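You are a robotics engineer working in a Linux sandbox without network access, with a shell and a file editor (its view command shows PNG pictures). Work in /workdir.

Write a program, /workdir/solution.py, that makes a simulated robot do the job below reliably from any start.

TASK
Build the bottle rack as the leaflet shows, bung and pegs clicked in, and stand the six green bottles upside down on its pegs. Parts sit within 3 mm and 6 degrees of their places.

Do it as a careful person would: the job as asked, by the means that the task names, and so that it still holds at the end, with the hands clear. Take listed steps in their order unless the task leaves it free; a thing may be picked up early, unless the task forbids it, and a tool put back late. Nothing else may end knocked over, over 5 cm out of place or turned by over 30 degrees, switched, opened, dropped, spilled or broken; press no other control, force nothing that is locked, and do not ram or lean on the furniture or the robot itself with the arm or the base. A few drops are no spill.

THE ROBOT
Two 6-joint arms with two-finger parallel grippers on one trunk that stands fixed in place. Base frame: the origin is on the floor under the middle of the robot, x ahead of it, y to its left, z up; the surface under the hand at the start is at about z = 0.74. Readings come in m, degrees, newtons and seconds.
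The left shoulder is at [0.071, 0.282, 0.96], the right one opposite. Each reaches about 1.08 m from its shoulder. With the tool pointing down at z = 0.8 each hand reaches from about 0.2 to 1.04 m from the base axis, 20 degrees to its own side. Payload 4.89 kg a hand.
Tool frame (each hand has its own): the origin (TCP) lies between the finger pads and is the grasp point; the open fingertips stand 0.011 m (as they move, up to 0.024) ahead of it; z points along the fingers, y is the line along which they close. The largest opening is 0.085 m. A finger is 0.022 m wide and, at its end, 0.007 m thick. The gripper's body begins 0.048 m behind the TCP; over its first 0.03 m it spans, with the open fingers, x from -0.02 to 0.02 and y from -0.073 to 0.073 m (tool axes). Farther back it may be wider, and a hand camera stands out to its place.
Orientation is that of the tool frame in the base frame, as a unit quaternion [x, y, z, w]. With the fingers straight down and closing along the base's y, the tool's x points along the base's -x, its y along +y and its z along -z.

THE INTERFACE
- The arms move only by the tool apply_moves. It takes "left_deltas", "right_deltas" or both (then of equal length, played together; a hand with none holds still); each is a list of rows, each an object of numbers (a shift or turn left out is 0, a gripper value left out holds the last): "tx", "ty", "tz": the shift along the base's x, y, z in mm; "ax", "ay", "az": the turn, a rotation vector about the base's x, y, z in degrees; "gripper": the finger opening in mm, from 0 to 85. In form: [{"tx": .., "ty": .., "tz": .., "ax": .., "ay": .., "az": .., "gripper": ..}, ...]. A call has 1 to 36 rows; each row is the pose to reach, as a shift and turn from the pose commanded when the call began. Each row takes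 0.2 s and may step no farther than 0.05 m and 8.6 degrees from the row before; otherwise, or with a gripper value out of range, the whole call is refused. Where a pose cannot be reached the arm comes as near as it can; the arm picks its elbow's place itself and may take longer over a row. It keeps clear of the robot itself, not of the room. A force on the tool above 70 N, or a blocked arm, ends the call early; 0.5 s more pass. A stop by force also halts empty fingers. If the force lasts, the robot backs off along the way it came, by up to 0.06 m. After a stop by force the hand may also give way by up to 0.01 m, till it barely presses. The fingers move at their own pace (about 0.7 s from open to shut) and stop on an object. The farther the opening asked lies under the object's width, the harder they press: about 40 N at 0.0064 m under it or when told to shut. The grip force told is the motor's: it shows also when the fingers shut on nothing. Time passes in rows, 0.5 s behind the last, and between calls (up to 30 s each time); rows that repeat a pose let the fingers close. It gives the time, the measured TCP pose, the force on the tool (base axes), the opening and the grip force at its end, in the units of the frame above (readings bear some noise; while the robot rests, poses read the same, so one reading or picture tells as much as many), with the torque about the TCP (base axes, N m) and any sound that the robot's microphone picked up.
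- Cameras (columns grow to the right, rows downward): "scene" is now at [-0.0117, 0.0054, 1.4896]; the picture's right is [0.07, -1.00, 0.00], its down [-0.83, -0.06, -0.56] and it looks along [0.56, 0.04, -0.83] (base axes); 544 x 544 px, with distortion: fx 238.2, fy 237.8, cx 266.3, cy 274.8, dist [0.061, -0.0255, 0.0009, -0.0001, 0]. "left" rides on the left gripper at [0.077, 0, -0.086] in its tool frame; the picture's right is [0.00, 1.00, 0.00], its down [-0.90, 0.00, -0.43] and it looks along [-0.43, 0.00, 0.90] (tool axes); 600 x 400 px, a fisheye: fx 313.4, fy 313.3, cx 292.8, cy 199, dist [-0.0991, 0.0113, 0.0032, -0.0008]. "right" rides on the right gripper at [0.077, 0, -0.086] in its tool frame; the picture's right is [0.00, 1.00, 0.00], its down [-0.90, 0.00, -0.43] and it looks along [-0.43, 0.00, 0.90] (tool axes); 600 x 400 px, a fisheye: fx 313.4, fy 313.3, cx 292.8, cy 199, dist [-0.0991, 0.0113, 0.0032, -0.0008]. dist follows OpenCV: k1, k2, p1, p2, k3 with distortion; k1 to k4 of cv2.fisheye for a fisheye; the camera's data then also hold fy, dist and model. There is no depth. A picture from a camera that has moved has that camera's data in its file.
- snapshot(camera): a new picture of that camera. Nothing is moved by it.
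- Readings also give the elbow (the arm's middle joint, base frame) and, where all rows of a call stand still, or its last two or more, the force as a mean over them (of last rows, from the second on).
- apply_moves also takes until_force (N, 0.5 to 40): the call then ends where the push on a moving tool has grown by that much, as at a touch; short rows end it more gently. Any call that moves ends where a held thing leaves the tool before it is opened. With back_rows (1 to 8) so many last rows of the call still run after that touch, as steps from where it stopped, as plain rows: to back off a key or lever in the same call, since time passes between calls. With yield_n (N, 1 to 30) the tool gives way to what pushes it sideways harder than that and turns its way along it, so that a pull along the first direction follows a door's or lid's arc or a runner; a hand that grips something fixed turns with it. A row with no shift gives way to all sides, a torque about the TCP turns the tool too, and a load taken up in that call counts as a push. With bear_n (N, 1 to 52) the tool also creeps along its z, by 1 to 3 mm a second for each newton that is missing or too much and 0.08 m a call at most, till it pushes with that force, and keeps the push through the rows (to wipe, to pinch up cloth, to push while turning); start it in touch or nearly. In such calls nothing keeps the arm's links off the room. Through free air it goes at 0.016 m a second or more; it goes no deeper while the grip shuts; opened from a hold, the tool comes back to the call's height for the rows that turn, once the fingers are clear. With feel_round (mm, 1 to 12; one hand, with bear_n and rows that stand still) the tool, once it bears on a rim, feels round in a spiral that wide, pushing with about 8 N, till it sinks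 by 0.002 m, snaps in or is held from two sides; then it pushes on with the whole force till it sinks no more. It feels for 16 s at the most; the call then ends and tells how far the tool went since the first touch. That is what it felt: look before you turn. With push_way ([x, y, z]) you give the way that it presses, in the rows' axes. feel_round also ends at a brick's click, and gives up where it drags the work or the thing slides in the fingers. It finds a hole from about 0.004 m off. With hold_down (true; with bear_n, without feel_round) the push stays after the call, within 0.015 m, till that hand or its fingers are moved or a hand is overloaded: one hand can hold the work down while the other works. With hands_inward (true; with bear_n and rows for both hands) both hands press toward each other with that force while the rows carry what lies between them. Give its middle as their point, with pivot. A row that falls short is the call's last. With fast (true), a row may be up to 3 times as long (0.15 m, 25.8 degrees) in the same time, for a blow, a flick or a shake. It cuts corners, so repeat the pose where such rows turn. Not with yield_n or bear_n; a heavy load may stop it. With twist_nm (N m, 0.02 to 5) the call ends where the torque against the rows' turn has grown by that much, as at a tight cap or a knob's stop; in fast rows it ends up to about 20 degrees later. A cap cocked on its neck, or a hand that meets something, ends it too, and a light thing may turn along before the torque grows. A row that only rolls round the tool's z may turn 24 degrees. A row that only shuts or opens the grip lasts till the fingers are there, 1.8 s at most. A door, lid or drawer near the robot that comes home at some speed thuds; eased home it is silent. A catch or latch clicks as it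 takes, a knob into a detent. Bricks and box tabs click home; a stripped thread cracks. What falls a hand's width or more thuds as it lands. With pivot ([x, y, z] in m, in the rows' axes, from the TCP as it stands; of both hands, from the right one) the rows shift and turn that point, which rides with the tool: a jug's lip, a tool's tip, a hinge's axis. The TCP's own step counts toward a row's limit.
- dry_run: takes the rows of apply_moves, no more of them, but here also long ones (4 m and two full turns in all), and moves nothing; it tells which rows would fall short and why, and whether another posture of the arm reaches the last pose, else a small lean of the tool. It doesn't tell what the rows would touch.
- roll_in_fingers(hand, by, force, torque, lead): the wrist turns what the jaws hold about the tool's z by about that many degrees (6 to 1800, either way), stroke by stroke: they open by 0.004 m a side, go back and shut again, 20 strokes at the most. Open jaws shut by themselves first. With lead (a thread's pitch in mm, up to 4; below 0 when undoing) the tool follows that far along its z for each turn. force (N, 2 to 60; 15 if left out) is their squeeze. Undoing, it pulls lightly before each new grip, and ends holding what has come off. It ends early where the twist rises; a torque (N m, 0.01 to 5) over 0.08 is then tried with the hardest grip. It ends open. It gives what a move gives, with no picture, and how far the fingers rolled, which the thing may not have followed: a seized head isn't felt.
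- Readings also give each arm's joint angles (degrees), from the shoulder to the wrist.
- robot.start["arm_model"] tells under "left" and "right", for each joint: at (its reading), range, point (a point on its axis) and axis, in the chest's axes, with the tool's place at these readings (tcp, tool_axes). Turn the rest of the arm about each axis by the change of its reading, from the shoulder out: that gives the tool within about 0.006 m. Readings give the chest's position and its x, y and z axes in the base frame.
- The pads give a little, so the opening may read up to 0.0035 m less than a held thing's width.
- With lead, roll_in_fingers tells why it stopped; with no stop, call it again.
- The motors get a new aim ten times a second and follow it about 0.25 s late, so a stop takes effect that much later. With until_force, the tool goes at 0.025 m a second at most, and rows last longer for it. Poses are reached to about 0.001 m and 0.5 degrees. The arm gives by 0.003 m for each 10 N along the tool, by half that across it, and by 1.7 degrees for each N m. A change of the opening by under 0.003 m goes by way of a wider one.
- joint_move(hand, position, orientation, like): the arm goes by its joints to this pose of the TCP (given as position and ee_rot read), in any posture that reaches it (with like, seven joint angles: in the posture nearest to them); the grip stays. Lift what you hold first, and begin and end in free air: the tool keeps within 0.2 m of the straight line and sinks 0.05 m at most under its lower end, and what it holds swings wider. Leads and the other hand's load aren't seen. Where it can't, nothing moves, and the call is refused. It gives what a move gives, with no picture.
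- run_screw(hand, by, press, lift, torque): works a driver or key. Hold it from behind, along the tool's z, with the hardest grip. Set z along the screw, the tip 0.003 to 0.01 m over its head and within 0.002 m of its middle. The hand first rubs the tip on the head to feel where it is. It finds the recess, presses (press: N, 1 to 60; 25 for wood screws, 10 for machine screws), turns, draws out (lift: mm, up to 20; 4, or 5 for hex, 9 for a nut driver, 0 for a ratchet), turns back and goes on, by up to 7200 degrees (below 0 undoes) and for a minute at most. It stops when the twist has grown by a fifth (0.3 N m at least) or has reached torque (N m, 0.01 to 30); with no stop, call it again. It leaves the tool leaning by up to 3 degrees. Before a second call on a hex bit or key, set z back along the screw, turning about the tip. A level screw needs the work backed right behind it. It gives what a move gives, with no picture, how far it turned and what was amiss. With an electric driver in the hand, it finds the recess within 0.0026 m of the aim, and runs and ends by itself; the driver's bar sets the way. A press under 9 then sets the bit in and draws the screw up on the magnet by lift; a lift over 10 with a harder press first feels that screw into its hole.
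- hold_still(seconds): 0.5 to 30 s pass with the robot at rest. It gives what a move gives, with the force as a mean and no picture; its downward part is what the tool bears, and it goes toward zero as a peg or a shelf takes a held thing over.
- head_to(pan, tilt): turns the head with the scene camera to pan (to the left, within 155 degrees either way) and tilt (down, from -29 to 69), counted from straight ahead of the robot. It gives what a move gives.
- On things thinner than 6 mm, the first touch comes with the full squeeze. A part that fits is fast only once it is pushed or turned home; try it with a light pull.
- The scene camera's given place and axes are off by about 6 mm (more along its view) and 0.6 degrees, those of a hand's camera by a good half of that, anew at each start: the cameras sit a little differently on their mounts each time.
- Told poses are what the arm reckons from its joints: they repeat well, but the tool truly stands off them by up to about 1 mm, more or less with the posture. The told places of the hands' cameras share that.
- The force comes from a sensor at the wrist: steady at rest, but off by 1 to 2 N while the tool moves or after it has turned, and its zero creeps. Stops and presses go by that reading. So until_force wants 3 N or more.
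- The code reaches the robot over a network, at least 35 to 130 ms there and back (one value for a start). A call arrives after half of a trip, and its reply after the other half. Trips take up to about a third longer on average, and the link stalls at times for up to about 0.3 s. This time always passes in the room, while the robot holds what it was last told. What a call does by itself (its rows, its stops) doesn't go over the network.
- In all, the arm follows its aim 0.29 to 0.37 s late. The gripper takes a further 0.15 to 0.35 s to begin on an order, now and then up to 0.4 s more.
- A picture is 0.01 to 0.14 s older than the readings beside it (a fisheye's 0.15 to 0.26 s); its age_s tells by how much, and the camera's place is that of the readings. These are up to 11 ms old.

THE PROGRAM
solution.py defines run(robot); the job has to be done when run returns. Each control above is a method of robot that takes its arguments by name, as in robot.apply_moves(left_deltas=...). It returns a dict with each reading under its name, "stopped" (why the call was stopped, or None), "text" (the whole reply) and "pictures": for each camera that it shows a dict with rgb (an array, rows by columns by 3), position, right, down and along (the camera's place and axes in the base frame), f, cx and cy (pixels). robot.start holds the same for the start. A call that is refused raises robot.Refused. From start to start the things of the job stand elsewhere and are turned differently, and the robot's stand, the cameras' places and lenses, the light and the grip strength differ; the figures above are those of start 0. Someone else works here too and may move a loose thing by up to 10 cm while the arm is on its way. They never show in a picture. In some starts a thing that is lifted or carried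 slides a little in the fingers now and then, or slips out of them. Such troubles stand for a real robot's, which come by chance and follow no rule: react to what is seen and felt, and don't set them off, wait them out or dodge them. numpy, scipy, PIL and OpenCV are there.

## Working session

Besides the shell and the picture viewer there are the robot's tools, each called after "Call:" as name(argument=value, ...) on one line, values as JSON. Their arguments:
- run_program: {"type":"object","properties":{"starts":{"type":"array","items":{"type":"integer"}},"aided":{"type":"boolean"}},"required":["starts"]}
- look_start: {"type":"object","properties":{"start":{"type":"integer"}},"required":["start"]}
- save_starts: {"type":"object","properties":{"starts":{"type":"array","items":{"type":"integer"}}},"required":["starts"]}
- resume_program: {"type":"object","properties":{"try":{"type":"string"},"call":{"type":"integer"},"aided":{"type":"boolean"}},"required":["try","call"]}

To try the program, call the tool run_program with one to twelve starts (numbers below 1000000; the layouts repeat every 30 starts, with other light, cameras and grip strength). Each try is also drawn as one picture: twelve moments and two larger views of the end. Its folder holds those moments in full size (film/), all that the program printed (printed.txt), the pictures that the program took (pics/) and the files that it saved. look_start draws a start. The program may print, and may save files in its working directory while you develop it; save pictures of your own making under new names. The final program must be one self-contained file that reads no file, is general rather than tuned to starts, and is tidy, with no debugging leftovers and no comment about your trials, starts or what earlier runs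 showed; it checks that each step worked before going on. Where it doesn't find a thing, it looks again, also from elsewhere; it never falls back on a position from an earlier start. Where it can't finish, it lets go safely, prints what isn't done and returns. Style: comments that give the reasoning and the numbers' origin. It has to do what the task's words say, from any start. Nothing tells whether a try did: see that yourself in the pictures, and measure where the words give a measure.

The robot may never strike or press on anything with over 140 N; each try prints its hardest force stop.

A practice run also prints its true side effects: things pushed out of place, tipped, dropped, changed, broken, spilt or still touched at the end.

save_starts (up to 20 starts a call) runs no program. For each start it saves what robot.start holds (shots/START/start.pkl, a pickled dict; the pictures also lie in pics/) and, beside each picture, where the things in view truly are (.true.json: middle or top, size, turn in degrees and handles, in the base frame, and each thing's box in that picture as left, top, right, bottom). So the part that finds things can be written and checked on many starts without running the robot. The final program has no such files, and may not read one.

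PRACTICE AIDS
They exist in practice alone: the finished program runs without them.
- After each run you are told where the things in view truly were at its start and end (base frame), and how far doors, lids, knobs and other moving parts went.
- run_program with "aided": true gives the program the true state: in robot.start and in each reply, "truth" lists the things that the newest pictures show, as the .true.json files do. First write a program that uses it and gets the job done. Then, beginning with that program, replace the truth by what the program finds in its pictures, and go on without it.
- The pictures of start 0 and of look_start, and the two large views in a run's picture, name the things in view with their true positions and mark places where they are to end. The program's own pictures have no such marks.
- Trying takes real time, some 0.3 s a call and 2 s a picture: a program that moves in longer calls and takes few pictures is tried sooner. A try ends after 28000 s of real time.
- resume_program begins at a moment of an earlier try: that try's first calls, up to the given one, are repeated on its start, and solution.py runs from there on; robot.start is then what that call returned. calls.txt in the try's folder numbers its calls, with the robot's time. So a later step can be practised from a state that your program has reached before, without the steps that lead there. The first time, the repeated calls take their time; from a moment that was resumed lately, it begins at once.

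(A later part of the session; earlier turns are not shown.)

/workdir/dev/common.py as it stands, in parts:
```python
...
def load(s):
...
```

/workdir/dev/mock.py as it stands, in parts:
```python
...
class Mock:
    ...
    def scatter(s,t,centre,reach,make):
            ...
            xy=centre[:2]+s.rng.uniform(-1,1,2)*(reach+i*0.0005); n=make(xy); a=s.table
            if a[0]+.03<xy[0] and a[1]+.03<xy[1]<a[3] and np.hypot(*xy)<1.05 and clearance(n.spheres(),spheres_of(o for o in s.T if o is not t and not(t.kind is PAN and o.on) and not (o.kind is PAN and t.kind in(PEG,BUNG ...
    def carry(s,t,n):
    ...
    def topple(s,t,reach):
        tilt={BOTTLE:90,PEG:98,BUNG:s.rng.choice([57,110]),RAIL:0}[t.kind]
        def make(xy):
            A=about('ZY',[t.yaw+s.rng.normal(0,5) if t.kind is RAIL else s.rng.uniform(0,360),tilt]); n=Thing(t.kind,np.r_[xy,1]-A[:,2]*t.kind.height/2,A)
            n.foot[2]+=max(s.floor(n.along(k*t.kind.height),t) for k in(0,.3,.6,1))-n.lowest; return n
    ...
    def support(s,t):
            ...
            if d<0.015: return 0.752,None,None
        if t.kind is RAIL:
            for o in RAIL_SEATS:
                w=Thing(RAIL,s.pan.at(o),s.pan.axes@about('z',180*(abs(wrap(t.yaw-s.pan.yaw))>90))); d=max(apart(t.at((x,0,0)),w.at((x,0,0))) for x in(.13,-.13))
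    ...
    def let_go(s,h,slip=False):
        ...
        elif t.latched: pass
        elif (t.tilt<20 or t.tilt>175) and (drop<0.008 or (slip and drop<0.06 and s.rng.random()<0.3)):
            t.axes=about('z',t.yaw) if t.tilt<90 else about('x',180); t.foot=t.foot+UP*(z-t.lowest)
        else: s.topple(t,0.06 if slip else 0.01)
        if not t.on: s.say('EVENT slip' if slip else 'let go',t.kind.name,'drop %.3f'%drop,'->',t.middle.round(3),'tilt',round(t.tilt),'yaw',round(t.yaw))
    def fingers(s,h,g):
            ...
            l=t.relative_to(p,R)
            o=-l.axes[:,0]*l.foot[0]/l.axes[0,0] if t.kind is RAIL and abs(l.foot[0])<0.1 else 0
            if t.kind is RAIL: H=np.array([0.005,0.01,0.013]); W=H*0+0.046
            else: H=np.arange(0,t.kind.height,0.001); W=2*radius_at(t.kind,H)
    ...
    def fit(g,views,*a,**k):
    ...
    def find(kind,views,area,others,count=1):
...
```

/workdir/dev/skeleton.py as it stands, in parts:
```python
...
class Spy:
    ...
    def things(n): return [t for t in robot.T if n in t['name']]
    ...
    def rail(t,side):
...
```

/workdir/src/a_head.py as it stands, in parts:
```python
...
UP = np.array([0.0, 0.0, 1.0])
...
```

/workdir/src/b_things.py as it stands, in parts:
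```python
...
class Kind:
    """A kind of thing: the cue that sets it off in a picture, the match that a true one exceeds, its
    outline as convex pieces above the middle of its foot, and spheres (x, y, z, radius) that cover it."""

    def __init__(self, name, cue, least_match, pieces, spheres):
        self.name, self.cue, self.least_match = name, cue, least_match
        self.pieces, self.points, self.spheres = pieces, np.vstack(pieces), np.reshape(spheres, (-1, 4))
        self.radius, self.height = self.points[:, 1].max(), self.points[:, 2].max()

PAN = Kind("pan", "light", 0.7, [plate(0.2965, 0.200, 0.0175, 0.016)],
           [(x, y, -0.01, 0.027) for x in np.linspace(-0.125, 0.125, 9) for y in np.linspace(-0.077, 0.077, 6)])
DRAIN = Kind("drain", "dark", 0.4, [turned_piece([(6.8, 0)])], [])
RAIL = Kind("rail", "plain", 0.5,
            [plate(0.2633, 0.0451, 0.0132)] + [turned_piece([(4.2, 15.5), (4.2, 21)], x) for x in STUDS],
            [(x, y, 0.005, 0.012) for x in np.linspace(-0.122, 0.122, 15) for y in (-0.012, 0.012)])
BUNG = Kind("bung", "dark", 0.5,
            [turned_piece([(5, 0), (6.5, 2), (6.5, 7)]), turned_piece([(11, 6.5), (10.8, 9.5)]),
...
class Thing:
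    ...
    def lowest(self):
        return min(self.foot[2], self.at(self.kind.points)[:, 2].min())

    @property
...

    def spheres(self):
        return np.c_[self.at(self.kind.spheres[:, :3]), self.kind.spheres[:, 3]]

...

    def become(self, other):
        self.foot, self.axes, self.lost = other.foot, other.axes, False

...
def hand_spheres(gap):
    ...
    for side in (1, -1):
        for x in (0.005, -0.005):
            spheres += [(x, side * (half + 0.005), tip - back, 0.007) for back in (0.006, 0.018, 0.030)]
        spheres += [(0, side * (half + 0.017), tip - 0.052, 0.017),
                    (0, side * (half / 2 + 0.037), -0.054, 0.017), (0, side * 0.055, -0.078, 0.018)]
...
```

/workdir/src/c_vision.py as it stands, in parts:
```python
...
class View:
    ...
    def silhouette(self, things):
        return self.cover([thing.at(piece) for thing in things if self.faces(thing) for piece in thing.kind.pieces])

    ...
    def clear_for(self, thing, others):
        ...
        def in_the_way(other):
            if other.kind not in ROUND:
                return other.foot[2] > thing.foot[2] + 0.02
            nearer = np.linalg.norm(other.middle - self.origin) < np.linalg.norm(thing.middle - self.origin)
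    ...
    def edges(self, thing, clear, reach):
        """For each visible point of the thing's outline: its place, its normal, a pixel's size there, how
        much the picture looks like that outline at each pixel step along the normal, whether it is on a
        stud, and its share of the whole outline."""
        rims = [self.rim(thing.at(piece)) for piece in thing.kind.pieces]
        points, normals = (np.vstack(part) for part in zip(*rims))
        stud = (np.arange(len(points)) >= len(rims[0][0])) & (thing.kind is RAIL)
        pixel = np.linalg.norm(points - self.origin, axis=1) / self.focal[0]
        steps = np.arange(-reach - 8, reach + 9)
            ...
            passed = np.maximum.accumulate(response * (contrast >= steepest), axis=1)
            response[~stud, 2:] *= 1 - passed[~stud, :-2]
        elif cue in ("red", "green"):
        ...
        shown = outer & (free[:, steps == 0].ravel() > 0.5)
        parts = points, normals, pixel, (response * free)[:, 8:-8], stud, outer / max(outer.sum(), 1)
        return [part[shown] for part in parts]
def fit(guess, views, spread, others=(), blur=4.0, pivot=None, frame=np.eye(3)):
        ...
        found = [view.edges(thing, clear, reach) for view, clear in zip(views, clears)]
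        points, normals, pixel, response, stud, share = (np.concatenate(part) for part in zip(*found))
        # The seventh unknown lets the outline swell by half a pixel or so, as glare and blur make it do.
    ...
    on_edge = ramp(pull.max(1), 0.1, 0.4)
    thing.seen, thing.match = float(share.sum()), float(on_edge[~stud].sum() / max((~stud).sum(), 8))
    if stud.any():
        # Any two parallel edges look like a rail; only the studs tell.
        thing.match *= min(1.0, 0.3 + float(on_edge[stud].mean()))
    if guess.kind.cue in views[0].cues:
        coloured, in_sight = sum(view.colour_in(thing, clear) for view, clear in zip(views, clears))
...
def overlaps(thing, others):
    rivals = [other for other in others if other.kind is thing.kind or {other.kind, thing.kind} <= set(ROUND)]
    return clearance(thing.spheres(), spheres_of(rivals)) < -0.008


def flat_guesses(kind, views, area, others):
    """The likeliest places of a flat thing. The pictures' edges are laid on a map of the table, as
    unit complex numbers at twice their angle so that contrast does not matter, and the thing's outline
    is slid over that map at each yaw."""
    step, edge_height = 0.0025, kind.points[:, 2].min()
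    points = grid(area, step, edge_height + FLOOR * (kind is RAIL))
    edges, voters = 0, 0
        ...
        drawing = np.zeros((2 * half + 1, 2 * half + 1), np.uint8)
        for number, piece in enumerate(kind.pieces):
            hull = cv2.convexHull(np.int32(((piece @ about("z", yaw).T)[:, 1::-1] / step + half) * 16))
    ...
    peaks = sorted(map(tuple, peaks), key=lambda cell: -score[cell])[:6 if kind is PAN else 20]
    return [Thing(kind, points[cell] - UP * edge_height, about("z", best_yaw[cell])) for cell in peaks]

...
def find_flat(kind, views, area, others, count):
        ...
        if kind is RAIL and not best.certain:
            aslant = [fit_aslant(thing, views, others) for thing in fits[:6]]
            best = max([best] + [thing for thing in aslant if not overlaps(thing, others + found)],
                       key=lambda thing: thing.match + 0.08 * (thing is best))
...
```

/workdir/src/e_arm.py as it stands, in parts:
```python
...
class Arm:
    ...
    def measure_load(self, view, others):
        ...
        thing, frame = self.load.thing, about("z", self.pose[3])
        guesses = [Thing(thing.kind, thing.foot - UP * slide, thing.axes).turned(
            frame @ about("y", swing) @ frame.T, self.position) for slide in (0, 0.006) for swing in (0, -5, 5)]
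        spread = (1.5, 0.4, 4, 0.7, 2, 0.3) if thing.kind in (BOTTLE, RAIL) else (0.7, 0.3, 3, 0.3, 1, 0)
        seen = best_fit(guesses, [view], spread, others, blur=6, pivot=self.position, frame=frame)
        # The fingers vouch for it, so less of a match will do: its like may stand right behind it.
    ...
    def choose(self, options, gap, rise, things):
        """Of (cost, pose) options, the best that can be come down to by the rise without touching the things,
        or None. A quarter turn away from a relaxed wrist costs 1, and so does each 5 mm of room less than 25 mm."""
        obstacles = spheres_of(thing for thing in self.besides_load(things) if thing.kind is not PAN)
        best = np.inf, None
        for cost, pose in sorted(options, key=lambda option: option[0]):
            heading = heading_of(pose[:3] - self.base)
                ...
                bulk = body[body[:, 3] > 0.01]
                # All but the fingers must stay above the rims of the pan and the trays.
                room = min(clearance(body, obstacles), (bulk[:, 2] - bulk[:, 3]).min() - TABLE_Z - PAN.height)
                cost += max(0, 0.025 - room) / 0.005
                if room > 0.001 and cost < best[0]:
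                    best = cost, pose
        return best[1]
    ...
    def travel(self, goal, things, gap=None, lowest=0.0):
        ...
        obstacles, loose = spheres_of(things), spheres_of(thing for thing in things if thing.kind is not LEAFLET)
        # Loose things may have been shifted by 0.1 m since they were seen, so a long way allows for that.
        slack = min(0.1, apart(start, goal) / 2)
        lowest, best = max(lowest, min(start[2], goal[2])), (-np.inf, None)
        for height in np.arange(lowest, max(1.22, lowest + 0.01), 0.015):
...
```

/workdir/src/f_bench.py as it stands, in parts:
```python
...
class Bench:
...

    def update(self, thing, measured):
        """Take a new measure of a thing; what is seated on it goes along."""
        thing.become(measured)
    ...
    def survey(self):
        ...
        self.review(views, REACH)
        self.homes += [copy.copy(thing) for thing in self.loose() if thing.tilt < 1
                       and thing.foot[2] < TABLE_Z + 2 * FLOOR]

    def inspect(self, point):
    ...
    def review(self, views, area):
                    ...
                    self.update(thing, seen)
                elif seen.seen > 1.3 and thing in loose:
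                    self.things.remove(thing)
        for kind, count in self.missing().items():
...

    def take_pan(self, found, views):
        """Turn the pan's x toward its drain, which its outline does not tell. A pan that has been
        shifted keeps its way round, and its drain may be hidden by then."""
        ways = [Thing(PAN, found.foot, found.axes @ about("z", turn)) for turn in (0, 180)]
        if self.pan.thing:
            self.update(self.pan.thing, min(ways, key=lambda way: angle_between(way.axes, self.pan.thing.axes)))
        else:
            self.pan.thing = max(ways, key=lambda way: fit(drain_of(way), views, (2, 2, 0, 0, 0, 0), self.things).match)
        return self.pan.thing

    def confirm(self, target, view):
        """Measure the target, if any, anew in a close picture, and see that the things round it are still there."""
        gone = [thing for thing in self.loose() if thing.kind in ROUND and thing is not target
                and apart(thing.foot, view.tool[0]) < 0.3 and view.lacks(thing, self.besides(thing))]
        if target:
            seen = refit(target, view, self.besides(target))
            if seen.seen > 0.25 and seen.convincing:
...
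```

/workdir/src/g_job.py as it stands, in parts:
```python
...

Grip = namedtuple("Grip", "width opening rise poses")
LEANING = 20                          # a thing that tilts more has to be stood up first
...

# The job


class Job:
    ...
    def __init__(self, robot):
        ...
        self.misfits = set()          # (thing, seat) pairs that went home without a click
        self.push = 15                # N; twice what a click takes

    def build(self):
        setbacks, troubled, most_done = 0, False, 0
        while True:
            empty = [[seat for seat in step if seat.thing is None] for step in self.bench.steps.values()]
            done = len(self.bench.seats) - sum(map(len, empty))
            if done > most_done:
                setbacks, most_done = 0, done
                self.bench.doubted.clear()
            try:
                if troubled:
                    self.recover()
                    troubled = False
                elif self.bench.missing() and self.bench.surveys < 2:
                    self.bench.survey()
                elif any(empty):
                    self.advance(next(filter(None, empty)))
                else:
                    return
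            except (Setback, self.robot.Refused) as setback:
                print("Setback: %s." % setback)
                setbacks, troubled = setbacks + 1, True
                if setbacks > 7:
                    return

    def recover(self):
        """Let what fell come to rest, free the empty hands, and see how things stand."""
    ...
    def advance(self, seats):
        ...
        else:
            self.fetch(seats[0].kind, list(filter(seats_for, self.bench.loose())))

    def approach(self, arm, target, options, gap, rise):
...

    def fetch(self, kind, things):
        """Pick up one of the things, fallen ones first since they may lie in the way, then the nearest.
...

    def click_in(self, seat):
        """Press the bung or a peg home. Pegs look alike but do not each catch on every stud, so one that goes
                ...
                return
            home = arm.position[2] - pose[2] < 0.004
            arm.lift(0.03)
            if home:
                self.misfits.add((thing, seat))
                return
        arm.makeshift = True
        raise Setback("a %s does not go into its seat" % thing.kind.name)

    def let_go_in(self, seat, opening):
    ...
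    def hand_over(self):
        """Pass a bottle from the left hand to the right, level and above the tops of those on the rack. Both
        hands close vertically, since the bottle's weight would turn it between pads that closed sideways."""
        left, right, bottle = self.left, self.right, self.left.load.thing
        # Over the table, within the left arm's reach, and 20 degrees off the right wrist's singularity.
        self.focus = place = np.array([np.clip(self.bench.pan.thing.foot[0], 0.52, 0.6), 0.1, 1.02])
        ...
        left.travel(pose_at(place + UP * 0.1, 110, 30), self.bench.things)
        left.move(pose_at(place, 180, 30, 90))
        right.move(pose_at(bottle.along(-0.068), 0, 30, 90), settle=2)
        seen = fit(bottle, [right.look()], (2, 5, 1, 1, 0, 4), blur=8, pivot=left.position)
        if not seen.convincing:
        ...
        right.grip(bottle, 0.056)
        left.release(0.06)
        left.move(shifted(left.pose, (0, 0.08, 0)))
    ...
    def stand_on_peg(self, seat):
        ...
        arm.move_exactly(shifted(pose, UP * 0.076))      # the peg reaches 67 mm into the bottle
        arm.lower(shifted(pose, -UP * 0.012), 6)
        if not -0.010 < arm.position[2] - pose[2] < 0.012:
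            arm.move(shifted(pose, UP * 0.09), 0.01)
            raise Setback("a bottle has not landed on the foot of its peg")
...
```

```bash
cd /workdir && cp -r src /tmp/src_v1 && python - <<'EOF'
def edit(p,pairs):
    s=open(p).read()
    for a,b in pairs:
        assert s.count(a)==1,(p,a,s.count(a)); s=s.replace(a,b)
    open(p,'w').write(s)
edit('src/b_things.py',[
('''    outline as convex pieces above the middle of its foot, and spheres (x, y, z, radius) that cover it."""

    def __init__(self, name, cue, least_match, pieces, spheres):
        self.name, self.cue, self.least_match = name, cue, least_match
        self.pieces, self.points, self.spheres = pieces, np.vstack(pieces), np.reshape(spheres, (-1, 4))
''','''    outline as convex pieces above the middle of its foot, spheres (x, y, z, radius) that cover it, and
    the faces that show instead of that outline when its y points up, it is upside down, or its y points down."""

    def __init__(self, name, cue, least_match, pieces, spheres, faces=()):
        self.name, self.cue, self.least_match, self.faces = name, cue, least_match, faces
        self.pieces, self.points, self.spheres = pieces, np.vstack([*pieces, *faces]), np.reshape(spheres, (-1, 4))
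'''),
('''           [(x, y, -0.01, 0.027) for x in np.linspace(-0.125, 0.125, 9) for y in np.linspace(-0.077, 0.077, 6)])
''','''           [(0.146 * x, 0.098 * y, 0.014, 0.004) for run in np.linspace(-1, 1, 35)
            for x, y in ((run, 1), (run, -1), (1, run), (-1, run))])
'''),
('''            [(x, y, 0.005, 0.012) for x in np.linspace(-0.122, 0.122, 15) for y in (-0.012, 0.012)])
''','''            [(x, y, 0.007, 0.007) for x in np.linspace(-0.125, 0.125, 29) for y in (-0.017, 0, 0.017)]
            + [(x, 0, 0.018, 0.005) for x in STUDS],
            [plate(0.2633, 0.0128, 0.0225)[:, [0, 2, 1]] + UP * 0.007, plate(0.2633, 0.0451, 0.0005),
             plate(0.2633, 0.0128, -0.0225)[:, [0, 2, 1]] + UP * 0.007])
'''),
("        return min(self.foot[2], self.at(self.kind.points)[:, 2].min())\n","        return self.at(self.kind.points)[:, 2].min()\n"),
('''    def spheres(self):
''','''    def pieces(self):
        if self.kind.faces and self.tilt > 50:
            return [self.at(self.kind.faces[1 if self.tilt > 130 else 0 if self.axes[2, 1] > 0 else 2])]
        return [self.at(piece) for piece in self.kind.pieces]

    def spheres(self):
'''),
('''    def become(self, other):
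''','''    def put_on(self, point):
        """The thing as it is turned now, with its middle over the point and resting at its height."""
        return Thing(self.kind, self.foot + point - np.r_[self.middle[:2], self.lowest], self.axes)

    def become(self, other):
'''),
('''        for x in (0.005, -0.005):
            spheres += [(x, side * (half + 0.005), tip - back, 0.007) for back in (0.006, 0.018, 0.030)]
''','''        spheres += [(x, side * (half + 0.004), tip - 0.004, 0.004) for x in (0.0075, 0, -0.0075)]
        spheres += [(x, side * (half + 0.005), tip - back, 0.007) for x in (0.005, -0.005) for back in (0.016, 0.029)]
'''),
])
edit('src/c_vision.py',[
("[thing.at(piece) for thing in things if self.faces(thing) for piece in thing.kind.pieces]","[piece for thing in things if self.faces(thing) for piece in thing.pieces()]"),
('''whether it is on a
        stud, and its share of the whole outline."""
        rims = [self.rim(thing.at(piece)) for piece in thing.kind.pieces]
        points, normals = (np.vstack(part) for part in zip(*rims))
        stud = (np.arange(len(points)) >= len(rims[0][0])) & (thing.kind is RAIL)
''','''whether it is a
        telltale, and its share of the whole outline."""
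        rims = [self.rim(piece) for piece in thing.pieces()]
        points, normals = (np.vstack(part) for part in zip(*rims))
        # Any two parallel edges look like a rail; only its studs tell or, if they are hidden, its ends.
        studs, ends = np.arange(len(points)) >= len(rims[0][0]), np.abs(normals @ thing.axes[:, 0]) > 0.3
        telltale = (studs if studs.any() else ends) & (thing.kind is RAIL)
'''),
("response[~stud, 2:] *= 1 - passed[~stud, :-2]","response[~studs, 2:] *= 1 - passed[~studs, :-2]"),
("[:, 8:-8], stud, outer","[:, 8:-8], telltale, outer"),
("response, stud, share =","response, telltale, share ="),
('''float(on_edge[~stud].sum() / max((~stud).sum(), 8))
    if stud.any():
        # Any two parallel edges look like a rail; only the studs tell.
        thing.match *= min(1.0, 0.3 + float(on_edge[stud].mean()))
''','''float(on_edge[~telltale].sum() / max((~telltale).sum(), 8))
    if telltale.any():
        thing.match *= min(1.0, 0.3 + float(on_edge[telltale].mean()))
'''),
("return other.foot[2] > thing.foot[2] + 0.02","return other.foot[2] > thing.foot[2] + 0.008"),
("    return clearance(thing.spheres(), spheres_of(rivals)) < -0.008","    return clearance(thing.spheres(), spheres_of(rivals)) < (-0.008 if thing.kind in ROUND else -0.005)"),
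('''def flat_guesses(kind, views, area, others):
    """The likeliest places of a flat thing. The pictures' edges are laid on a map of the table, as
    unit complex numbers at twice their angle so that contrast does not matter, and the thing's outline
    is slid over that map at each yaw."""
    step, edge_height = 0.0025, kind.points[:, 2].min()
''','''def flat_guesses(kind, views, area, others, roll=0):
    """The likeliest places of a flat thing that lies with this roll. The pictures' edges are laid on a map
    of the table, as unit complex numbers at twice their angle so that contrast does not matter, and the
    thing's outline is slid over that map at each yaw."""
    model = Thing(kind, np.zeros(3), about("x", roll))
    model = model.put_on(np.zeros(3)) if roll else model
    step, edge_height = 0.0025, model.pieces()[0][:, 2].min()
'''),
("enumerate(kind.pieces):","enumerate(model.pieces()):"),
("[Thing(kind, points[cell] - UP * edge_height,","[model.carried(points[cell] - UP * edge_height,"),
('''            aslant = [fit_aslant(thing, views, others) for thing in fits[:6]]
''','''            overturned = [guess for roll in (180, 90, -90) for guess in [
                guess for guess in flat_guesses(kind, views, area, others, roll)
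                if not overlaps(guess, others + found)][:4]]
            aslant = [fit_aslant(thing, views, others) for thing in fits[:5] + overturned]
'''),
])
EOF
```

```text
(no output)
```

```bash
cd /workdir && cat > dev/ed.py <<'EOF'
def edit(p,pairs):
    p='/workdir/'+p; s=open(p).read()
    for a,b in pairs:
        assert s.count(a)==1,(p,a,s.count(a)); s=s.replace(a,b)
    open(p,'w').write(s)
def between(p,a,b,new):
    p='/workdir/'+p; s=open(p).read(); assert s.count(a)==1,(a,s.count(a)); i=s.index(a); j=s.index(b,i)
    open(p,'w').write(s[:i]+new+s[j:])
EOF
python - <<'EOF'
exec(open('/workdir/dev/ed.py').read())
edit('src/b_things.py',[
('''        if self.kind.faces and self.tilt > 50:
            return [self.at(self.kind.faces[1 if self.tilt > 130 else 0 if self.axes[2, 1] > 0 else 2])]
        return [self.at(piece) for piece in self.kind.pieces]
''','''        pieces, faces = self.kind.pieces, self.kind.faces
        if faces and self.tilt > 50:
            pieces = [faces[1]] if self.tilt > 130 else [faces[0 if self.axes[2, 1] > 0 else 2]] + pieces[1:]
        return [self.at(piece) for piece in pieces]
''')])
edit('src/c_vision.py',[("else -0.005)","else -0.003)"),
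('''            overturned = [guess for roll in (180, 90, -90) for guess in [
                guess for guess in flat_guesses(kind, views, area, others, roll)
                if not overlaps(guess, others + found)][:4]]
            aslant = [fit_aslant(thing, views, others) for thing in fits[:5] + overturned]
''','''            guesses = fits[:5]
            for roll in (180, 90, -90):
                guesses += [guess for guess in flat_guesses(kind, views, area, others, roll)
                            if not overlaps(guess, others + found)][:4]
            aslant = [fit_aslant(guess, views, others) for guess in guesses]
''')])
edit('src/e_arm.py',[
("obstacles = spheres_of(thing for thing in self.besides_load(things) if thing.kind is not PAN)\n        best = np.inf, None\n",
 "obstacles, best = spheres_of(self.besides_load(things)), (np.inf, None)\n"),
('''                # All but the fingers must stay above the rims of the pan and the trays.
                room = min(clearance(body, obstacles), (bulk[:, 2] - bulk[:, 3]).min() - TABLE_Z - PAN.height)
                cost += max(0, 0.025 - room) / 0.005
                if room > 0.001 and cost < best[0]:
''','''                # All but the fingers must stay above the trays' rims, which are lower than the pan's.
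                room = min(clearance(bulk, obstacles), (bulk[:, 2] - bulk[:, 3]).min() - TABLE_Z - PAN.height)
                least = min(room, clearance(body, obstacles))
                cost += max(0, 0.025 - room) / 0.005 + max(0, 0.005 - least) / 0.001
                if least > 0.001 and cost < best[0]:
'''),
('''        or None. A quarter turn away from a relaxed wrist costs 1, and so does each 5 mm of room less than 25 mm."""''',
'''        or None. A quarter turn away from a relaxed wrist costs 1, and so does each 5 mm of room less than
        25 mm; for the fingers, whose place is known better, each 1 mm less than 5 mm."""'''),
('''        # Loose things may have been shifted by 0.1 m since they were seen, so a long way allows for that.
        slack = min(0.1, apart(start, goal) / 2)
''','''        # Loose things may have been shifted by up to 0.1 m since they were seen, so a long way allows
        # for that. With a load it allows for less, as what is carried low does not fall far.
        slack = min(0.03 if self.load else 0.1, apart(start, goal) / 2)
'''),
('''        guesses = [Thing(thing.kind, thing.foot - UP * slide''','''        if thing.kind is BUNG:
            return      # black between black fingers, it shows too little of its outline
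        guesses = [Thing(thing.kind, thing.foot - UP * slide'''),
('''        spread = (1.5, 0.4, 4, 0.7, 2, 0.3) if thing.kind in (BOTTLE, RAIL) else (0.7, 0.3, 3, 0.3, 1, 0)
''','''        spread = {RAIL: (1, 0.3, 2, 0, 0.7, 0.1), PEG: (0.7, 0.3, 3, 0.3, 1, 0),
                  BOTTLE: (1.5, 0.4, 4, 0.7, 2, 0.3)}[thing.kind]
'''),
])
edit('src/f_bench.py',[
('''    def update(self, thing, measured):
''','''    def resting_places(self, thing):
        """(cost, place) options to put a thing down: upright where one of its kind has stood, or where a rail
        has lain, which is well inside a tray. There it may also be left in another way, to be taken anew."""
        kind, places = thing.kind, [home for home in self.homes if home.kind is thing.kind]
        tilts = {BUNG: (0,), PEG: (0, 98), BOTTLE: (0, 90, 180), RAIL: (180,)}[kind]
        for home in self.homes:
            if home.kind is RAIL:
                places += [Thing(kind, home.foot, about("ZY", [home.yaw + turn, tilt])).put_on(home.at((x, 0, 0)))
                           for x in ((0,) if kind is RAIL else (0, 0.06, -0.06))
                           for tilt in tilts for turn in ((0, 180) if tilt % 180 else (0,))]
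        others = spheres_of(self.besides(thing))
        rooms = [clearance(place.spheres(), others) for place in places]
        return [(place.tilt / 9 + max(0, 0.07 - room) / 0.01, place)
                for room, place in zip(rooms, places) if room > 0.005]

    def update(self, thing, measured):
'''),
('''        self.homes += [copy.copy(thing) for thing in self.loose() if thing.tilt < 1
                       and thing.foot[2] < TABLE_Z + 2 * FLOOR]
''','''        self.homes += [copy.copy(thing) for thing in self.loose() if not overlaps(thing, self.homes)
                       and sum(home.kind is thing.kind for home in self.homes) < COUNTS[thing.kind]]
'''),
('''                elif seen.seen > 1.3 and thing in loose:
''','''                elif thing.kind is PAN:
                    self.follow_pan(seen, views)
                elif seen.seen > 1.3 and thing in loose:
'''),
])
between('src/f_bench.py','    def take_pan(','    def confirm(','''    def take_pan(self, found, views):
        """Turn the pan's x toward its drain, which its outline does not tell."""
        ways = [Thing(PAN, found.foot, found.axes @ about("z", turn)) for turn in (0, 180)]
        self.pan.thing = max(ways, key=lambda way: fit(drain_of(way), views, (2, 2, 0, 0, 0, 0), self.things).match)
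        return self.pan.thing

    def follow_pan(self, in_place, views):
        """A pan that fits badly in its place is partly covered, or has been shifted; a tray farther off is not it."""
        pan = self.pan.thing
        found = find(PAN, views, np.r_[pan.foot[:2] - 0.3, pan.foot[:2] + 0.3], self.besides(pan))
        best = max([in_place] + [other for other in found if apart(other.foot, pan.foot) < 0.15],
                   key=lambda other: other.match)
        if best.convincing and best.seen > 1:
            self.update(pan, Thing(PAN, best.foot, about("z", pan.yaw + wrap(best.yaw - pan.yaw, 180))))

''')
between('src/g_job.py','Grip = namedtuple','\n# The job','''# The width at which a thing is taken, the opening to come with, the rise from which the fingers clear it,
# whether work can go on with this grip or the thing must be put down first, and the (cost, pose) options.
Grip = namedtuple("Grip", "width opening rise direct poses")


def upright_grip(thing, width, opening, rise, floor, lead, slants, direct=True):
    """A grip from above, with the pads' lowest corner at floor over the thing's foot and its axis
    crossing the pads by lead ahead of the TCP. The first of the slants is preferred. A rail may be
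    taken a little off its middle, to keep the knuckles from a neighbour."""
    yaws, shifts = ((0, 180), (0, 0.02, -0.02, 0.04, -0.04)) if thing.kind is RAIL else (range(0, 360, 10), (0,))
    poses = []
    for slant, yaw, shift in itertools.product(slants, yaws, shifts):
        sine, cosine = np.sin(np.radians(slant)), np.cos(np.radians(slant))
        point = thing.at((shift, 0, floor + (fingertip(width) - lead) * cosine + 0.011 * abs(sine)))
        axes = thing.axes @ axes_of(pose_at(point, yaw, slant))
        poses.append((2 * slants.index(slant) + 50 * abs(shift), pose_of(point - lead * axes[:, 2], axes)))
    return Grip(width, opening, rise, direct, poses)


def steepest_slants(kind):
    """Between which slants a hand can stand a thing on the table; beyond them its camera or body comes too low."""
    most = {BUNG: 40, PEG: 50}.get(kind, 60)
    return -most - 10, most


def fallen_grip(thing, width, opening, rise, heights, depth=0.026):
    """A grip across a fallen thing at one of the heights along its axis, with the pads' lowest corner
    by up to depth under it. It is best to point so far toward its foot that it can be stood up at once."""
    poses = []
    for height, yaw, slant in itertools.product(heights, (0, 180), range(-150, 151, 5)):
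        point = thing.along(height)
        axes = thing.axes @ axes_of(pose_at(point, yaw, slant))
        sine, cosine = axes[2, 0], -axes[2, 2]
        if cosine < 0.5:
            continue
        inset = min(0.018, min(depth, point[2] - thing.lowest - 0.002) / (cosine + abs(sine)))
        tcp = point - axes @ (-np.sign(sine) * np.clip(0.011 - inset, 0, 0.02 * abs(sine)), 0, fingertip(width) - inset)
        palm = np.c_[tcp + [(0.02, 0, -0.048), (-0.02, 0, -0.048)] @ axes.T, (0, 0)]
        left_over = abs(slant - np.clip(slant, *steepest_slants(thing.kind)))
        if clearance(palm, thing.spheres()) > 0:
            poses.append((3 * (1 - cosine) + min(left_over, 6) + 2 * heights.index(height), pose_of(tcp, axes)))
    return Grip(width, opening, rise, False, poses)


def rail_grips(rail):
    if rail.tilt < 50:
        return [upright_grip(rail, 0.046, opening, 0.05, 0.007, 0.016, (0, 15, -15), rail.tilt < 1)
                for opening in ((0.054,) if rail.tilt < 1 else (0.07, 0.054))]
    if rail.tilt > 130:
        # With a slant of 30 degrees it can be handed over just like a bottle, which turns it.
        as_it_lies = Thing(RAIL, rail.along(0.014), rail.axes @ about("x", 180))
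        return [upright_grip(as_it_lies, 0.046, 0.064, 0.05, 0.002, 0.016, (30,)),
                upright_grip(as_it_lies, 0.046, 0.056, 0.05, 0.005, 0.016, (0, 15, -15), False)]
    side = np.sign(rail.axes[2, 1])
    as_it_lies = Thing(RAIL, rail.at((0, -side * 0.023, 0.007)), rail.axes @ about("x", -90 * side))
    return [upright_grip(as_it_lies, 0.014, 0.04, 0.05, 0.03, 0.016, (0, 15, -15), False)]


def grips_for(thing):
    """The ways to take a thing as it stands or lies, the best first."""
    if thing.kind is RAIL:
        return rail_grips(thing)
    if thing.tilt < 20:
        # The slant takes the palm off the top of a peg or bottle, and gives the camera a view of its foot.
        how = {BUNG: (0.0125, 0.04, 0.04, 0.0125, 0.012, (0, 15, 25)),      # by its knob
               PEG: (0.015, 0.04, 0.065, 0.034, 0.0, (25, 15, 35)),
               BOTTLE: (0.026, 0.06, 0.05, 0.1265, 0.007, (30,))}           # by its neck
        return [upright_grip(thing, *how[thing.kind])]
    if thing.kind is BOTTLE:
        return [fallen_grip(thing, 0.056, opening, 0.08, (0.07, 0.045, 0.015), depth)
                for opening, depth in ((0.074, 0.026), (0.064, 0.008))]
    if thing.kind is PEG:
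        # The upper half of its foot stands out above a rail or a rim that its shaft lies against.
        return [fallen_grip(thing, 0.015, 0.03, 0.05, (0.038, 0.028)),
                fallen_grip(thing, 0.03, 0.042, 0.05, (0.006,), 0.008),
                fallen_grip(thing, 0.03, 0.042, 0.05, (0.006,), -0.0005)]
    # The bung is taken by its flange or, being as long as it is wide, from end to end.
    crosswise = Thing(BUNG, thing.middle - thing.axes[:, 1] * 0.0085, axes_along(thing.axes[:, 1]))
    return [fallen_grip(way, 0.022, 0.036, 0.04, (0.0085,), 0.007) for way in (thing, crosswise)]


def placings(load, wanted, cost=0.0):
    """The (cost, pose) options that bring a load to where it is wanted, as it sits in the fingers now.
    If the hand cannot lean far enough for that, the thing may be left as tilted as it rights itself from;
    a bung may simply topple, since it comes to no harm."""
    tolerance = {BOTTLE: 4, PEG: 12, RAIL: 55, BUNG: 180}[wanted.kind]
    for turn in range(0, 360, 180 if wanted.kind is RAIL else 360 if 20 < wanted.tilt < 160 else 10):
        exact = pose_of(np.zeros(3), about("z", turn) @ wanted.axes @ load.held.axes.T)
        swing = 45 if wanted.kind is RAIL else 10
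        pose = pose_at(exact[:3], exact[3], np.clip(exact[4], *steepest_slants(wanted.kind)),
                       np.clip(exact[5], -swing, swing))
        tilt, carried = np.linalg.norm(exact - pose), load.held.carried(pose[:3], axes_of(pose))
        if tilt <= tolerance:
            yield cost + tilt / 5, shifted(pose, carried.put_on(np.r_[wanted.middle[:2], wanted.lowest]).foot - carried.foot)

''')
between('src/g_job.py','    def build(self):','    def recover(','''    def build(self):
        moves, troubled, most_done = 0, False, 0
        # Trying every peg on a stud takes up to 11 moves, and getting a fallen thing back about 8.
        while moves < 45:
            empty = [[seat for seat in step if seat.thing is None] for step in self.bench.steps.values()]
            moves, done = moves + 1, len(self.bench.seats) - sum(map(len, empty))
            if done > most_done:
                moves, most_done = 0, done
                self.bench.doubted.clear()
                self.fumbles.clear()
            try:
                if troubled:
                    self.recover()
                    troubled = False
                elif self.bench.missing() and self.bench.surveys < 2:
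                    self.bench.survey()
                elif any(empty):
                    self.advance(next(filter(None, empty)))
                else:
                    return
            except (Setback, self.robot.Refused) as setback:
                print("Setback: %s." % setback)
                troubled = True

''')
between('src/g_job.py','    def fetch(self','    def click_in(','''    def fetch(self, kind, fitting):
        """Pick up what has fallen, since it may lie in the way, or else the nearest of the fitting
        things. If none of them can be got at, pick up a neighbour that hems them in."""
        loose = [thing for thing in self.bench.loose() if thing.kind not in (PAN, LEAFLET)]
        needed = [thing for thing in loose if thing.tilt > 1]
        needed += sorted((thing for thing in fitting if thing not in needed),
                         key=lambda thing: apart(thing.foot, self.bench.pan.thing.foot))
        neighbours = [thing for thing in loose
                      if thing not in needed and clearance(thing.spheres(), spheres_of(needed)) < 0.05]
        if not any(map(self.take, needed + neighbours)):
            raise Setback("no %s is within sight and reach" % kind.name)

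    def take(self, thing):
        """Lift a thing, if there is room and reach. What the hand that needs it cannot get,
        the other one takes, to put it down in a better place. Grips that failed are tried last."""
        user, helper = self.arms if thing.kind is BOTTLE or thing.kind is RAIL and thing.tilt > 130 else self.arms[::-1]
        grips = grips_for(thing)
        ways = itertools.product([thing.kind], range(len(grips)), (user, helper))
        for way in sorted(ways, key=lambda way: self.fumbles.count(way[:2])):
            _, number, arm = way
            grip = grips[number]
            if arm.choose(grip.poses, grip.opening, grip.rise, self.bench.besides(thing)) is None:
                continue
            pose = self.approach(arm, thing, lambda: grips_for(thing)[number].poses, grip.opening, grip.rise)
            self.fumbles.append(way[:2])
            if arm.lower(pose, 8) > 0.005:
                raise Setback("something is in the way of the %s hand" % arm.name)
            arm.makeshift = arm is helper or not grip.direct
            arm.grip(thing, grip.width)
            arm.lift(grip.rise)
            self.fumbles.pop()
            return True
        return False

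    def set_down(self, arm):
        """Put the load on a free place near by, upright if the grip allows."""
        thing, opening = arm.load.thing, arm.load.gap + 0.018
        places = [(cost + 5 * apart(place.foot, arm.position), place) for cost, place in self.bench.resting_places(thing)]

        def options():
            return [option for cost, place in places for option in placings(arm.load, place, cost)]

        pose = self.approach(arm, None, options, opening, 0.04)
        if arm.lower(shifted(pose, -UP * 0.006), 4) > 0.025:
            raise Setback("something is in the way of a %s" % thing.kind.name)
        arm.release(opening)
        thing.become(min((place for _, place in places),
                         key=lambda place: 1000 * apart(place.foot, thing.foot) + abs(place.tilt - thing.tilt)))
        arm.lift(0.06)

''')
edit('src/g_job.py',[
('''        self.push = 15 ''','''        self.fumbles = []             # (kind, number) of the grips that failed lately
        self.push = 15 '''),
('''            self.fetch(seats[0].kind, list(filter(seats_for, self.bench.loose())))
''','''            if self.misfits and not any(map(seats_for, self.bench.loose())):
                self.misfits.clear()
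                self.push = min(self.push + 5, 30)
            self.fetch(seats[0].kind, list(filter(seats_for, self.bench.loose())))
'''),
('''            home = arm.position[2] - pose[2] < 0.004
            arm.lift(0.03)
            if home:
                self.misfits.add((thing, seat))
                return
        arm.makeshift = True
        raise Setback("a %s does not go into its seat" % thing.kind.name)
''','''            home = thing.kind is PEG and arm.position[2] - pose[2] < 0.004
            arm.lift(0.03)
            if home:
                break
        self.misfits.add((thing, seat))
'''),
('''        arm.lower(shifted(pose, -UP * 0.012), 6)
        if not -0.010 < arm.position[2] - pose[2] < 0.012:
''','''        arm.lower(shifted(pose, -UP * 0.016), 6)
        # Its length in the fingers is only known to 7 mm, being seen end-on.
        if not -0.014 < arm.position[2] - pose[2] < 0.012:
'''),
('''        """Pass a bottle from the left hand to the right, level and above the tops of those on the rack. Both
        hands close vertically, since the bottle's weight would turn it between pads that closed sideways."""
        left, right, bottle = self.left, self.right, self.left.load.thing
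''','''        """Pass a bottle, or a rail that has overturned, from the left hand to the right, level and above the
        rack. Both close vertically, since a bottle's weight would turn it between pads that closed sideways."""
        left, right, thing = self.left, self.right, self.left.load.thing
'''),
])
between('src/g_job.py','        right.move(pose_at(bottle.along(-0.068)','        left.release(0.06)','''        if thing.kind is BOTTLE:
            right.move(pose_at(thing.along(-0.068), 0, 30, 90), settle=2)
            seen = fit(thing, [right.look()], (2, 5, 1, 1, 0, 4), blur=8, pivot=left.position)
            if not seen.convincing:
                raise Setback("the bottle in the left hand is not where it should be")
            thing.become(seen)
            point, width = thing.along(0.012), 0.056
        else:
            # As deep as the left hand's fingers and beside them, on the side of the rail's middle.
            to_middle = thing.along(0.007) - place
            point, width = place + (np.copysign(0.04, to_middle[0]), 2 * to_middle[1], 0), 0.046
            right.move(pose_at(point - (0, 0.08, 0), 0, 30, 90))
        right.move_exactly(pose_at(point, 0, 30, 90))
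        right.makeshift = thing.kind is RAIL
        right.grip(thing, width)
''')
edit('src/g_job.py',[('''        left.move(pose_at(place, 180, 30, 90))
''','''        left.move(pose_at(place, 180, 30, 90))
        left.makeshift = True      # if this fails, a new grip is more promising than a repeat
''')])
edit('dev/mock.py',[("if t.kind is RAIL and abs(l.foot[0])<0.1 else 0","if t.kind is RAIL and abs(l.foot[0])<0.1*abs(l.axes[0,0]) else 0"),
("H=np.array([0.005,0.01,0.013]); W=H*0+0.046","H=np.array([0.001,0.005,0.01,0.013]); W=H*0+(0.046 if abs(l.axes[1,1])>.7 else 0.014); o=o-(W[0]<.02)*UP*0.015"),
("RAIL:0}[t.kind]","RAIL:0}[t.kind]; roll=s.rng.choice([0,180,180,90,-90,160]) if t.kind is RAIL else 0"),
("s.rng.uniform(0,360),tilt]);","s.rng.uniform(0,360),tilt])@about('x',roll);"),
("        elif (t.tilt<20 or t.tilt>175) and","        elif (t.tilt<(60 if t.kind is RAIL else 20) or t.tilt>175) and"),
("else about('x',180); t.foot","else about('z',t.yaw)@about('x',180); t.foot"),
("        else: s.topple(t,0.06 if slip else 0.01)","        elif not slip and 80<t.tilt<105 and drop<0.008 and t.kind is not BUNG: t.foot=t.foot+UP*(z-t.lowest)\n        else: s.topple(t,0.06 if slip else 0.01)"),
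("        if t.kind is RAIL:\n            for o in RAIL_SEATS","        if t.kind is RAIL and t.tilt<20:\n            for o in RAIL_SEATS"),
("if o is not t and not(t.kind is PAN and o.on) and not (o.kind is PAN and t.kind in(PEG,BUNG) and n.tilt>1)))","if o is not t and not(t.kind is PAN and o.on)))"),
])
EOF
cat > dev/mk.sh <<'EOF'
cd /workdir; (OMP_NUM_THREADS=1 timeout 560 python dev/mock.py "starts=range(0,30,2)" "$@" > /tmp/m0.txt 2>&1 & OMP_NUM_THREADS=1 timeout 560 python dev/mock.py "starts=range(1,30,2)" "$@" > /tmp/m1.txt 2>&1; wait); cat /tmp/m0.txt /tmp/m1.txt > /tmp/m2.txt
echo OK $(grep -c "OK  bad 0" /tmp/m2.txt); awk '/ bad /{p=($0!~/OK  bad 0/);k=0} p&&k++<12' /tmp/m2.txt | cut -c1-130 | grep -v "slipped out\|Not done" | head -70
EOF
sh dev/mk.sh slips=2 seed=1
```

```text
OK 19
6 1 OK  bad 10 time 773 calls 389 pics 79 cpu 19 minroom 0.0145 rail 28
      92 let go peg drop 0.000 -> [ 0.75 -0.15  0.78] tilt 0 yaw 19
      124 let go peg drop 0.000 -> [ 0.67 -0.22  0.78] tilt 0 yaw 145
      144 EVENT slip peg drop 0.013 -> [0.64 0.17 0.8 ] tilt 0 yaw 27
      179 EVENT slip peg drop 0.110 -> [ 0.56 -0.03  0.75] tilt 98 yaw 72
      214 let go bottle drop 0.000 -> [ 0.61 -0.22  0.82] tilt 0 yaw 101
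      226 let go peg drop 0.000 -> [ 0.74 -0.15  0.78] tilt 0 yaw 140
      295 BAD arms close
      296 BAD arms close
12 1 OK  bad 10 time 782 calls 389 pics 79 cpu 22 minroom 0.0068 bung 67
      35 >> Setback: something is in the way of a rail.
      106 let go peg drop 0.000 -> [ 0.65 -0.15  0.78] tilt 0 yaw -140
      138 let go peg drop 0.000 -> [ 0.53 -0.22  0.78] tilt 0 yaw 88
      330 EVENT slip bottle drop 0.215 -> [ 0.56 -0.12  0.77] tilt 90 yaw -18
      345 EVENT slip bottle drop 0.067 -> [ 0.51 -0.12  0.77] tilt 90 yaw -135
      363 let go bottle drop 0.000 -> [ 0.52 -0.22  0.82] tilt 0 yaw -30
      371 BAD arms close
16 1 OK  bad 2 time 737 calls 370 pics 75 cpu 18 minroom 0.017 rail 28
      108 let go peg drop 0.000 -> [ 0.6  -0.2   0.78] tilt 0 yaw 85
      124 let go peg drop 0.000 -> [ 0.47 -0.2   0.78] tilt 0 yaw -114
      162 EVENT slip peg drop 0.026 -> [ 0.47 -0.2   0.78] tilt 0 yaw -114
      275 EVENT slip bottle drop 0.201 -> [0.47 0.24 0.77] tilt 90 yaw 34
      294 let go bottle drop -0.000 -> [0.46 0.31 0.82] tilt 0 yaw 20
      296 BAD posture left [ 0.46  0.31  0.89 14.   46.   -0.  ] 0.644 False
18 1 FAIL bad 0 time 621 calls 372 pics 116 cpu 23 minroom 0.0178 rail 28
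      107 EVENT slip peg drop 0.013 -> [ 0.69 -0.07  0.75] tilt 98 yaw 53
      119 >> Setback: the right hand missed a peg.
      131 >> Setback: the right hand missed a peg.
      143 >> Setback: the right hand missed a peg.
      155 >> Setback: the right hand missed a peg.
      167 >> Setback: the right hand missed a peg.
      179 >> Setback: the right hand missed a peg.
      191 >> Setback: the right hand missed a peg.
      203 >> Setback: the right hand missed a peg.
      215 >> Setback: the right hand missed a peg.
20 1 FAIL bad 0 time 563 calls 334 pics 109 cpu 19 minroom 0.0171 rail 224
      69 EVENT slip peg drop 0.032 -> [0.84 0.14 0.75] tilt 98 yaw -82
      81 >> Setback: the right hand missed a peg.
      93 >> Setback: the right hand missed a peg.
      105 >> Setback: the right hand missed a peg.
      117 >> Setback: the right hand missed a peg.
      129 >> Setback: the right hand missed a peg.
      141 >> Setback: the right hand missed a peg.
      153 >> Setback: the right hand missed a peg.
      165 >> Setback: the right hand missed a peg.
      177 >> Setback: the right hand missed a peg.
22 1 FAIL bad 0 time 486 calls 328 pics 69 cpu 20 minroom 0.0019 peg 88
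      77 EVENT slip peg drop 0.013 -> [ 0.69 -0.41  0.76] tilt 98 yaw -66
      95 let go peg drop 0.000 -> [ 0.68 -0.32  0.76] tilt 98 yaw 0
      106 let go peg drop 0.000 -> [ 0.68 -0.32  0.76] tilt 98 yaw 0
      117 let go peg drop 0.000 -> [ 0.68 -0.32  0.76] tilt 98 yaw 0
      128 let go peg drop 0.000 -> [ 0.68 -0.32  0.76] tilt 98 yaw 0
      139 let go peg drop 0.000 -> [ 0.67 -0.32  0.76] tilt 98 yaw 0
      150 let go peg drop 0.000 -> [ 0.68 -0.32  0.76] tilt 98 yaw 0
      161 let go peg drop 0.000 -> [ 0.68 -0.33  0.76] tilt 98 yaw 0
      172 let go peg drop 0.000 -> [ 0.68 -0.32  0.76] tilt 98 yaw 0
      183 let go peg drop 0.000 -> [ 0.68 -0.32  0.76] tilt 98 yaw 0
11 1 OK  bad 13 time 706 calls 363 pics 74 cpu 19 minroom 0.0176 rail 28
      113 let go peg drop 0.000 -> [ 0.59 -0.22  0.78] tilt 0 yaw 54
      219 EVENT slip bottle drop 0.039 -> [0.46 0.35 0.77] tilt 90 yaw 158
      238 let go bottle drop 0.000 -> [ 0.47 -0.22  0.77] tilt 90 yaw 136
      249 let go bottle drop 0.000 -> [ 0.47 -0.22  0.82] tilt 0 yaw 50
      251 BAD arms close
      255 EVENT slip bottle drop 0.050 -> [ 0.47 -0.22  0.82] tilt 0 yaw 50
      270 BAD arms close
15 1 OK  bad 19 time 782 calls 390 pics 77 cpu 20 minroom 0.008 bung 52
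      97 let go peg drop 0.000 -> [ 0.49 -0.15  0.78] tilt 0 yaw 48
      227 EVENT slip bottle drop 0.232 -> [ 0.55 -0.09  0.77] tilt 90 yaw -18
      248 let go bottle drop 0.000 -> [ 0.62 -0.2   0.82] tilt 0 yaw -20
      255 BAD arms close
```

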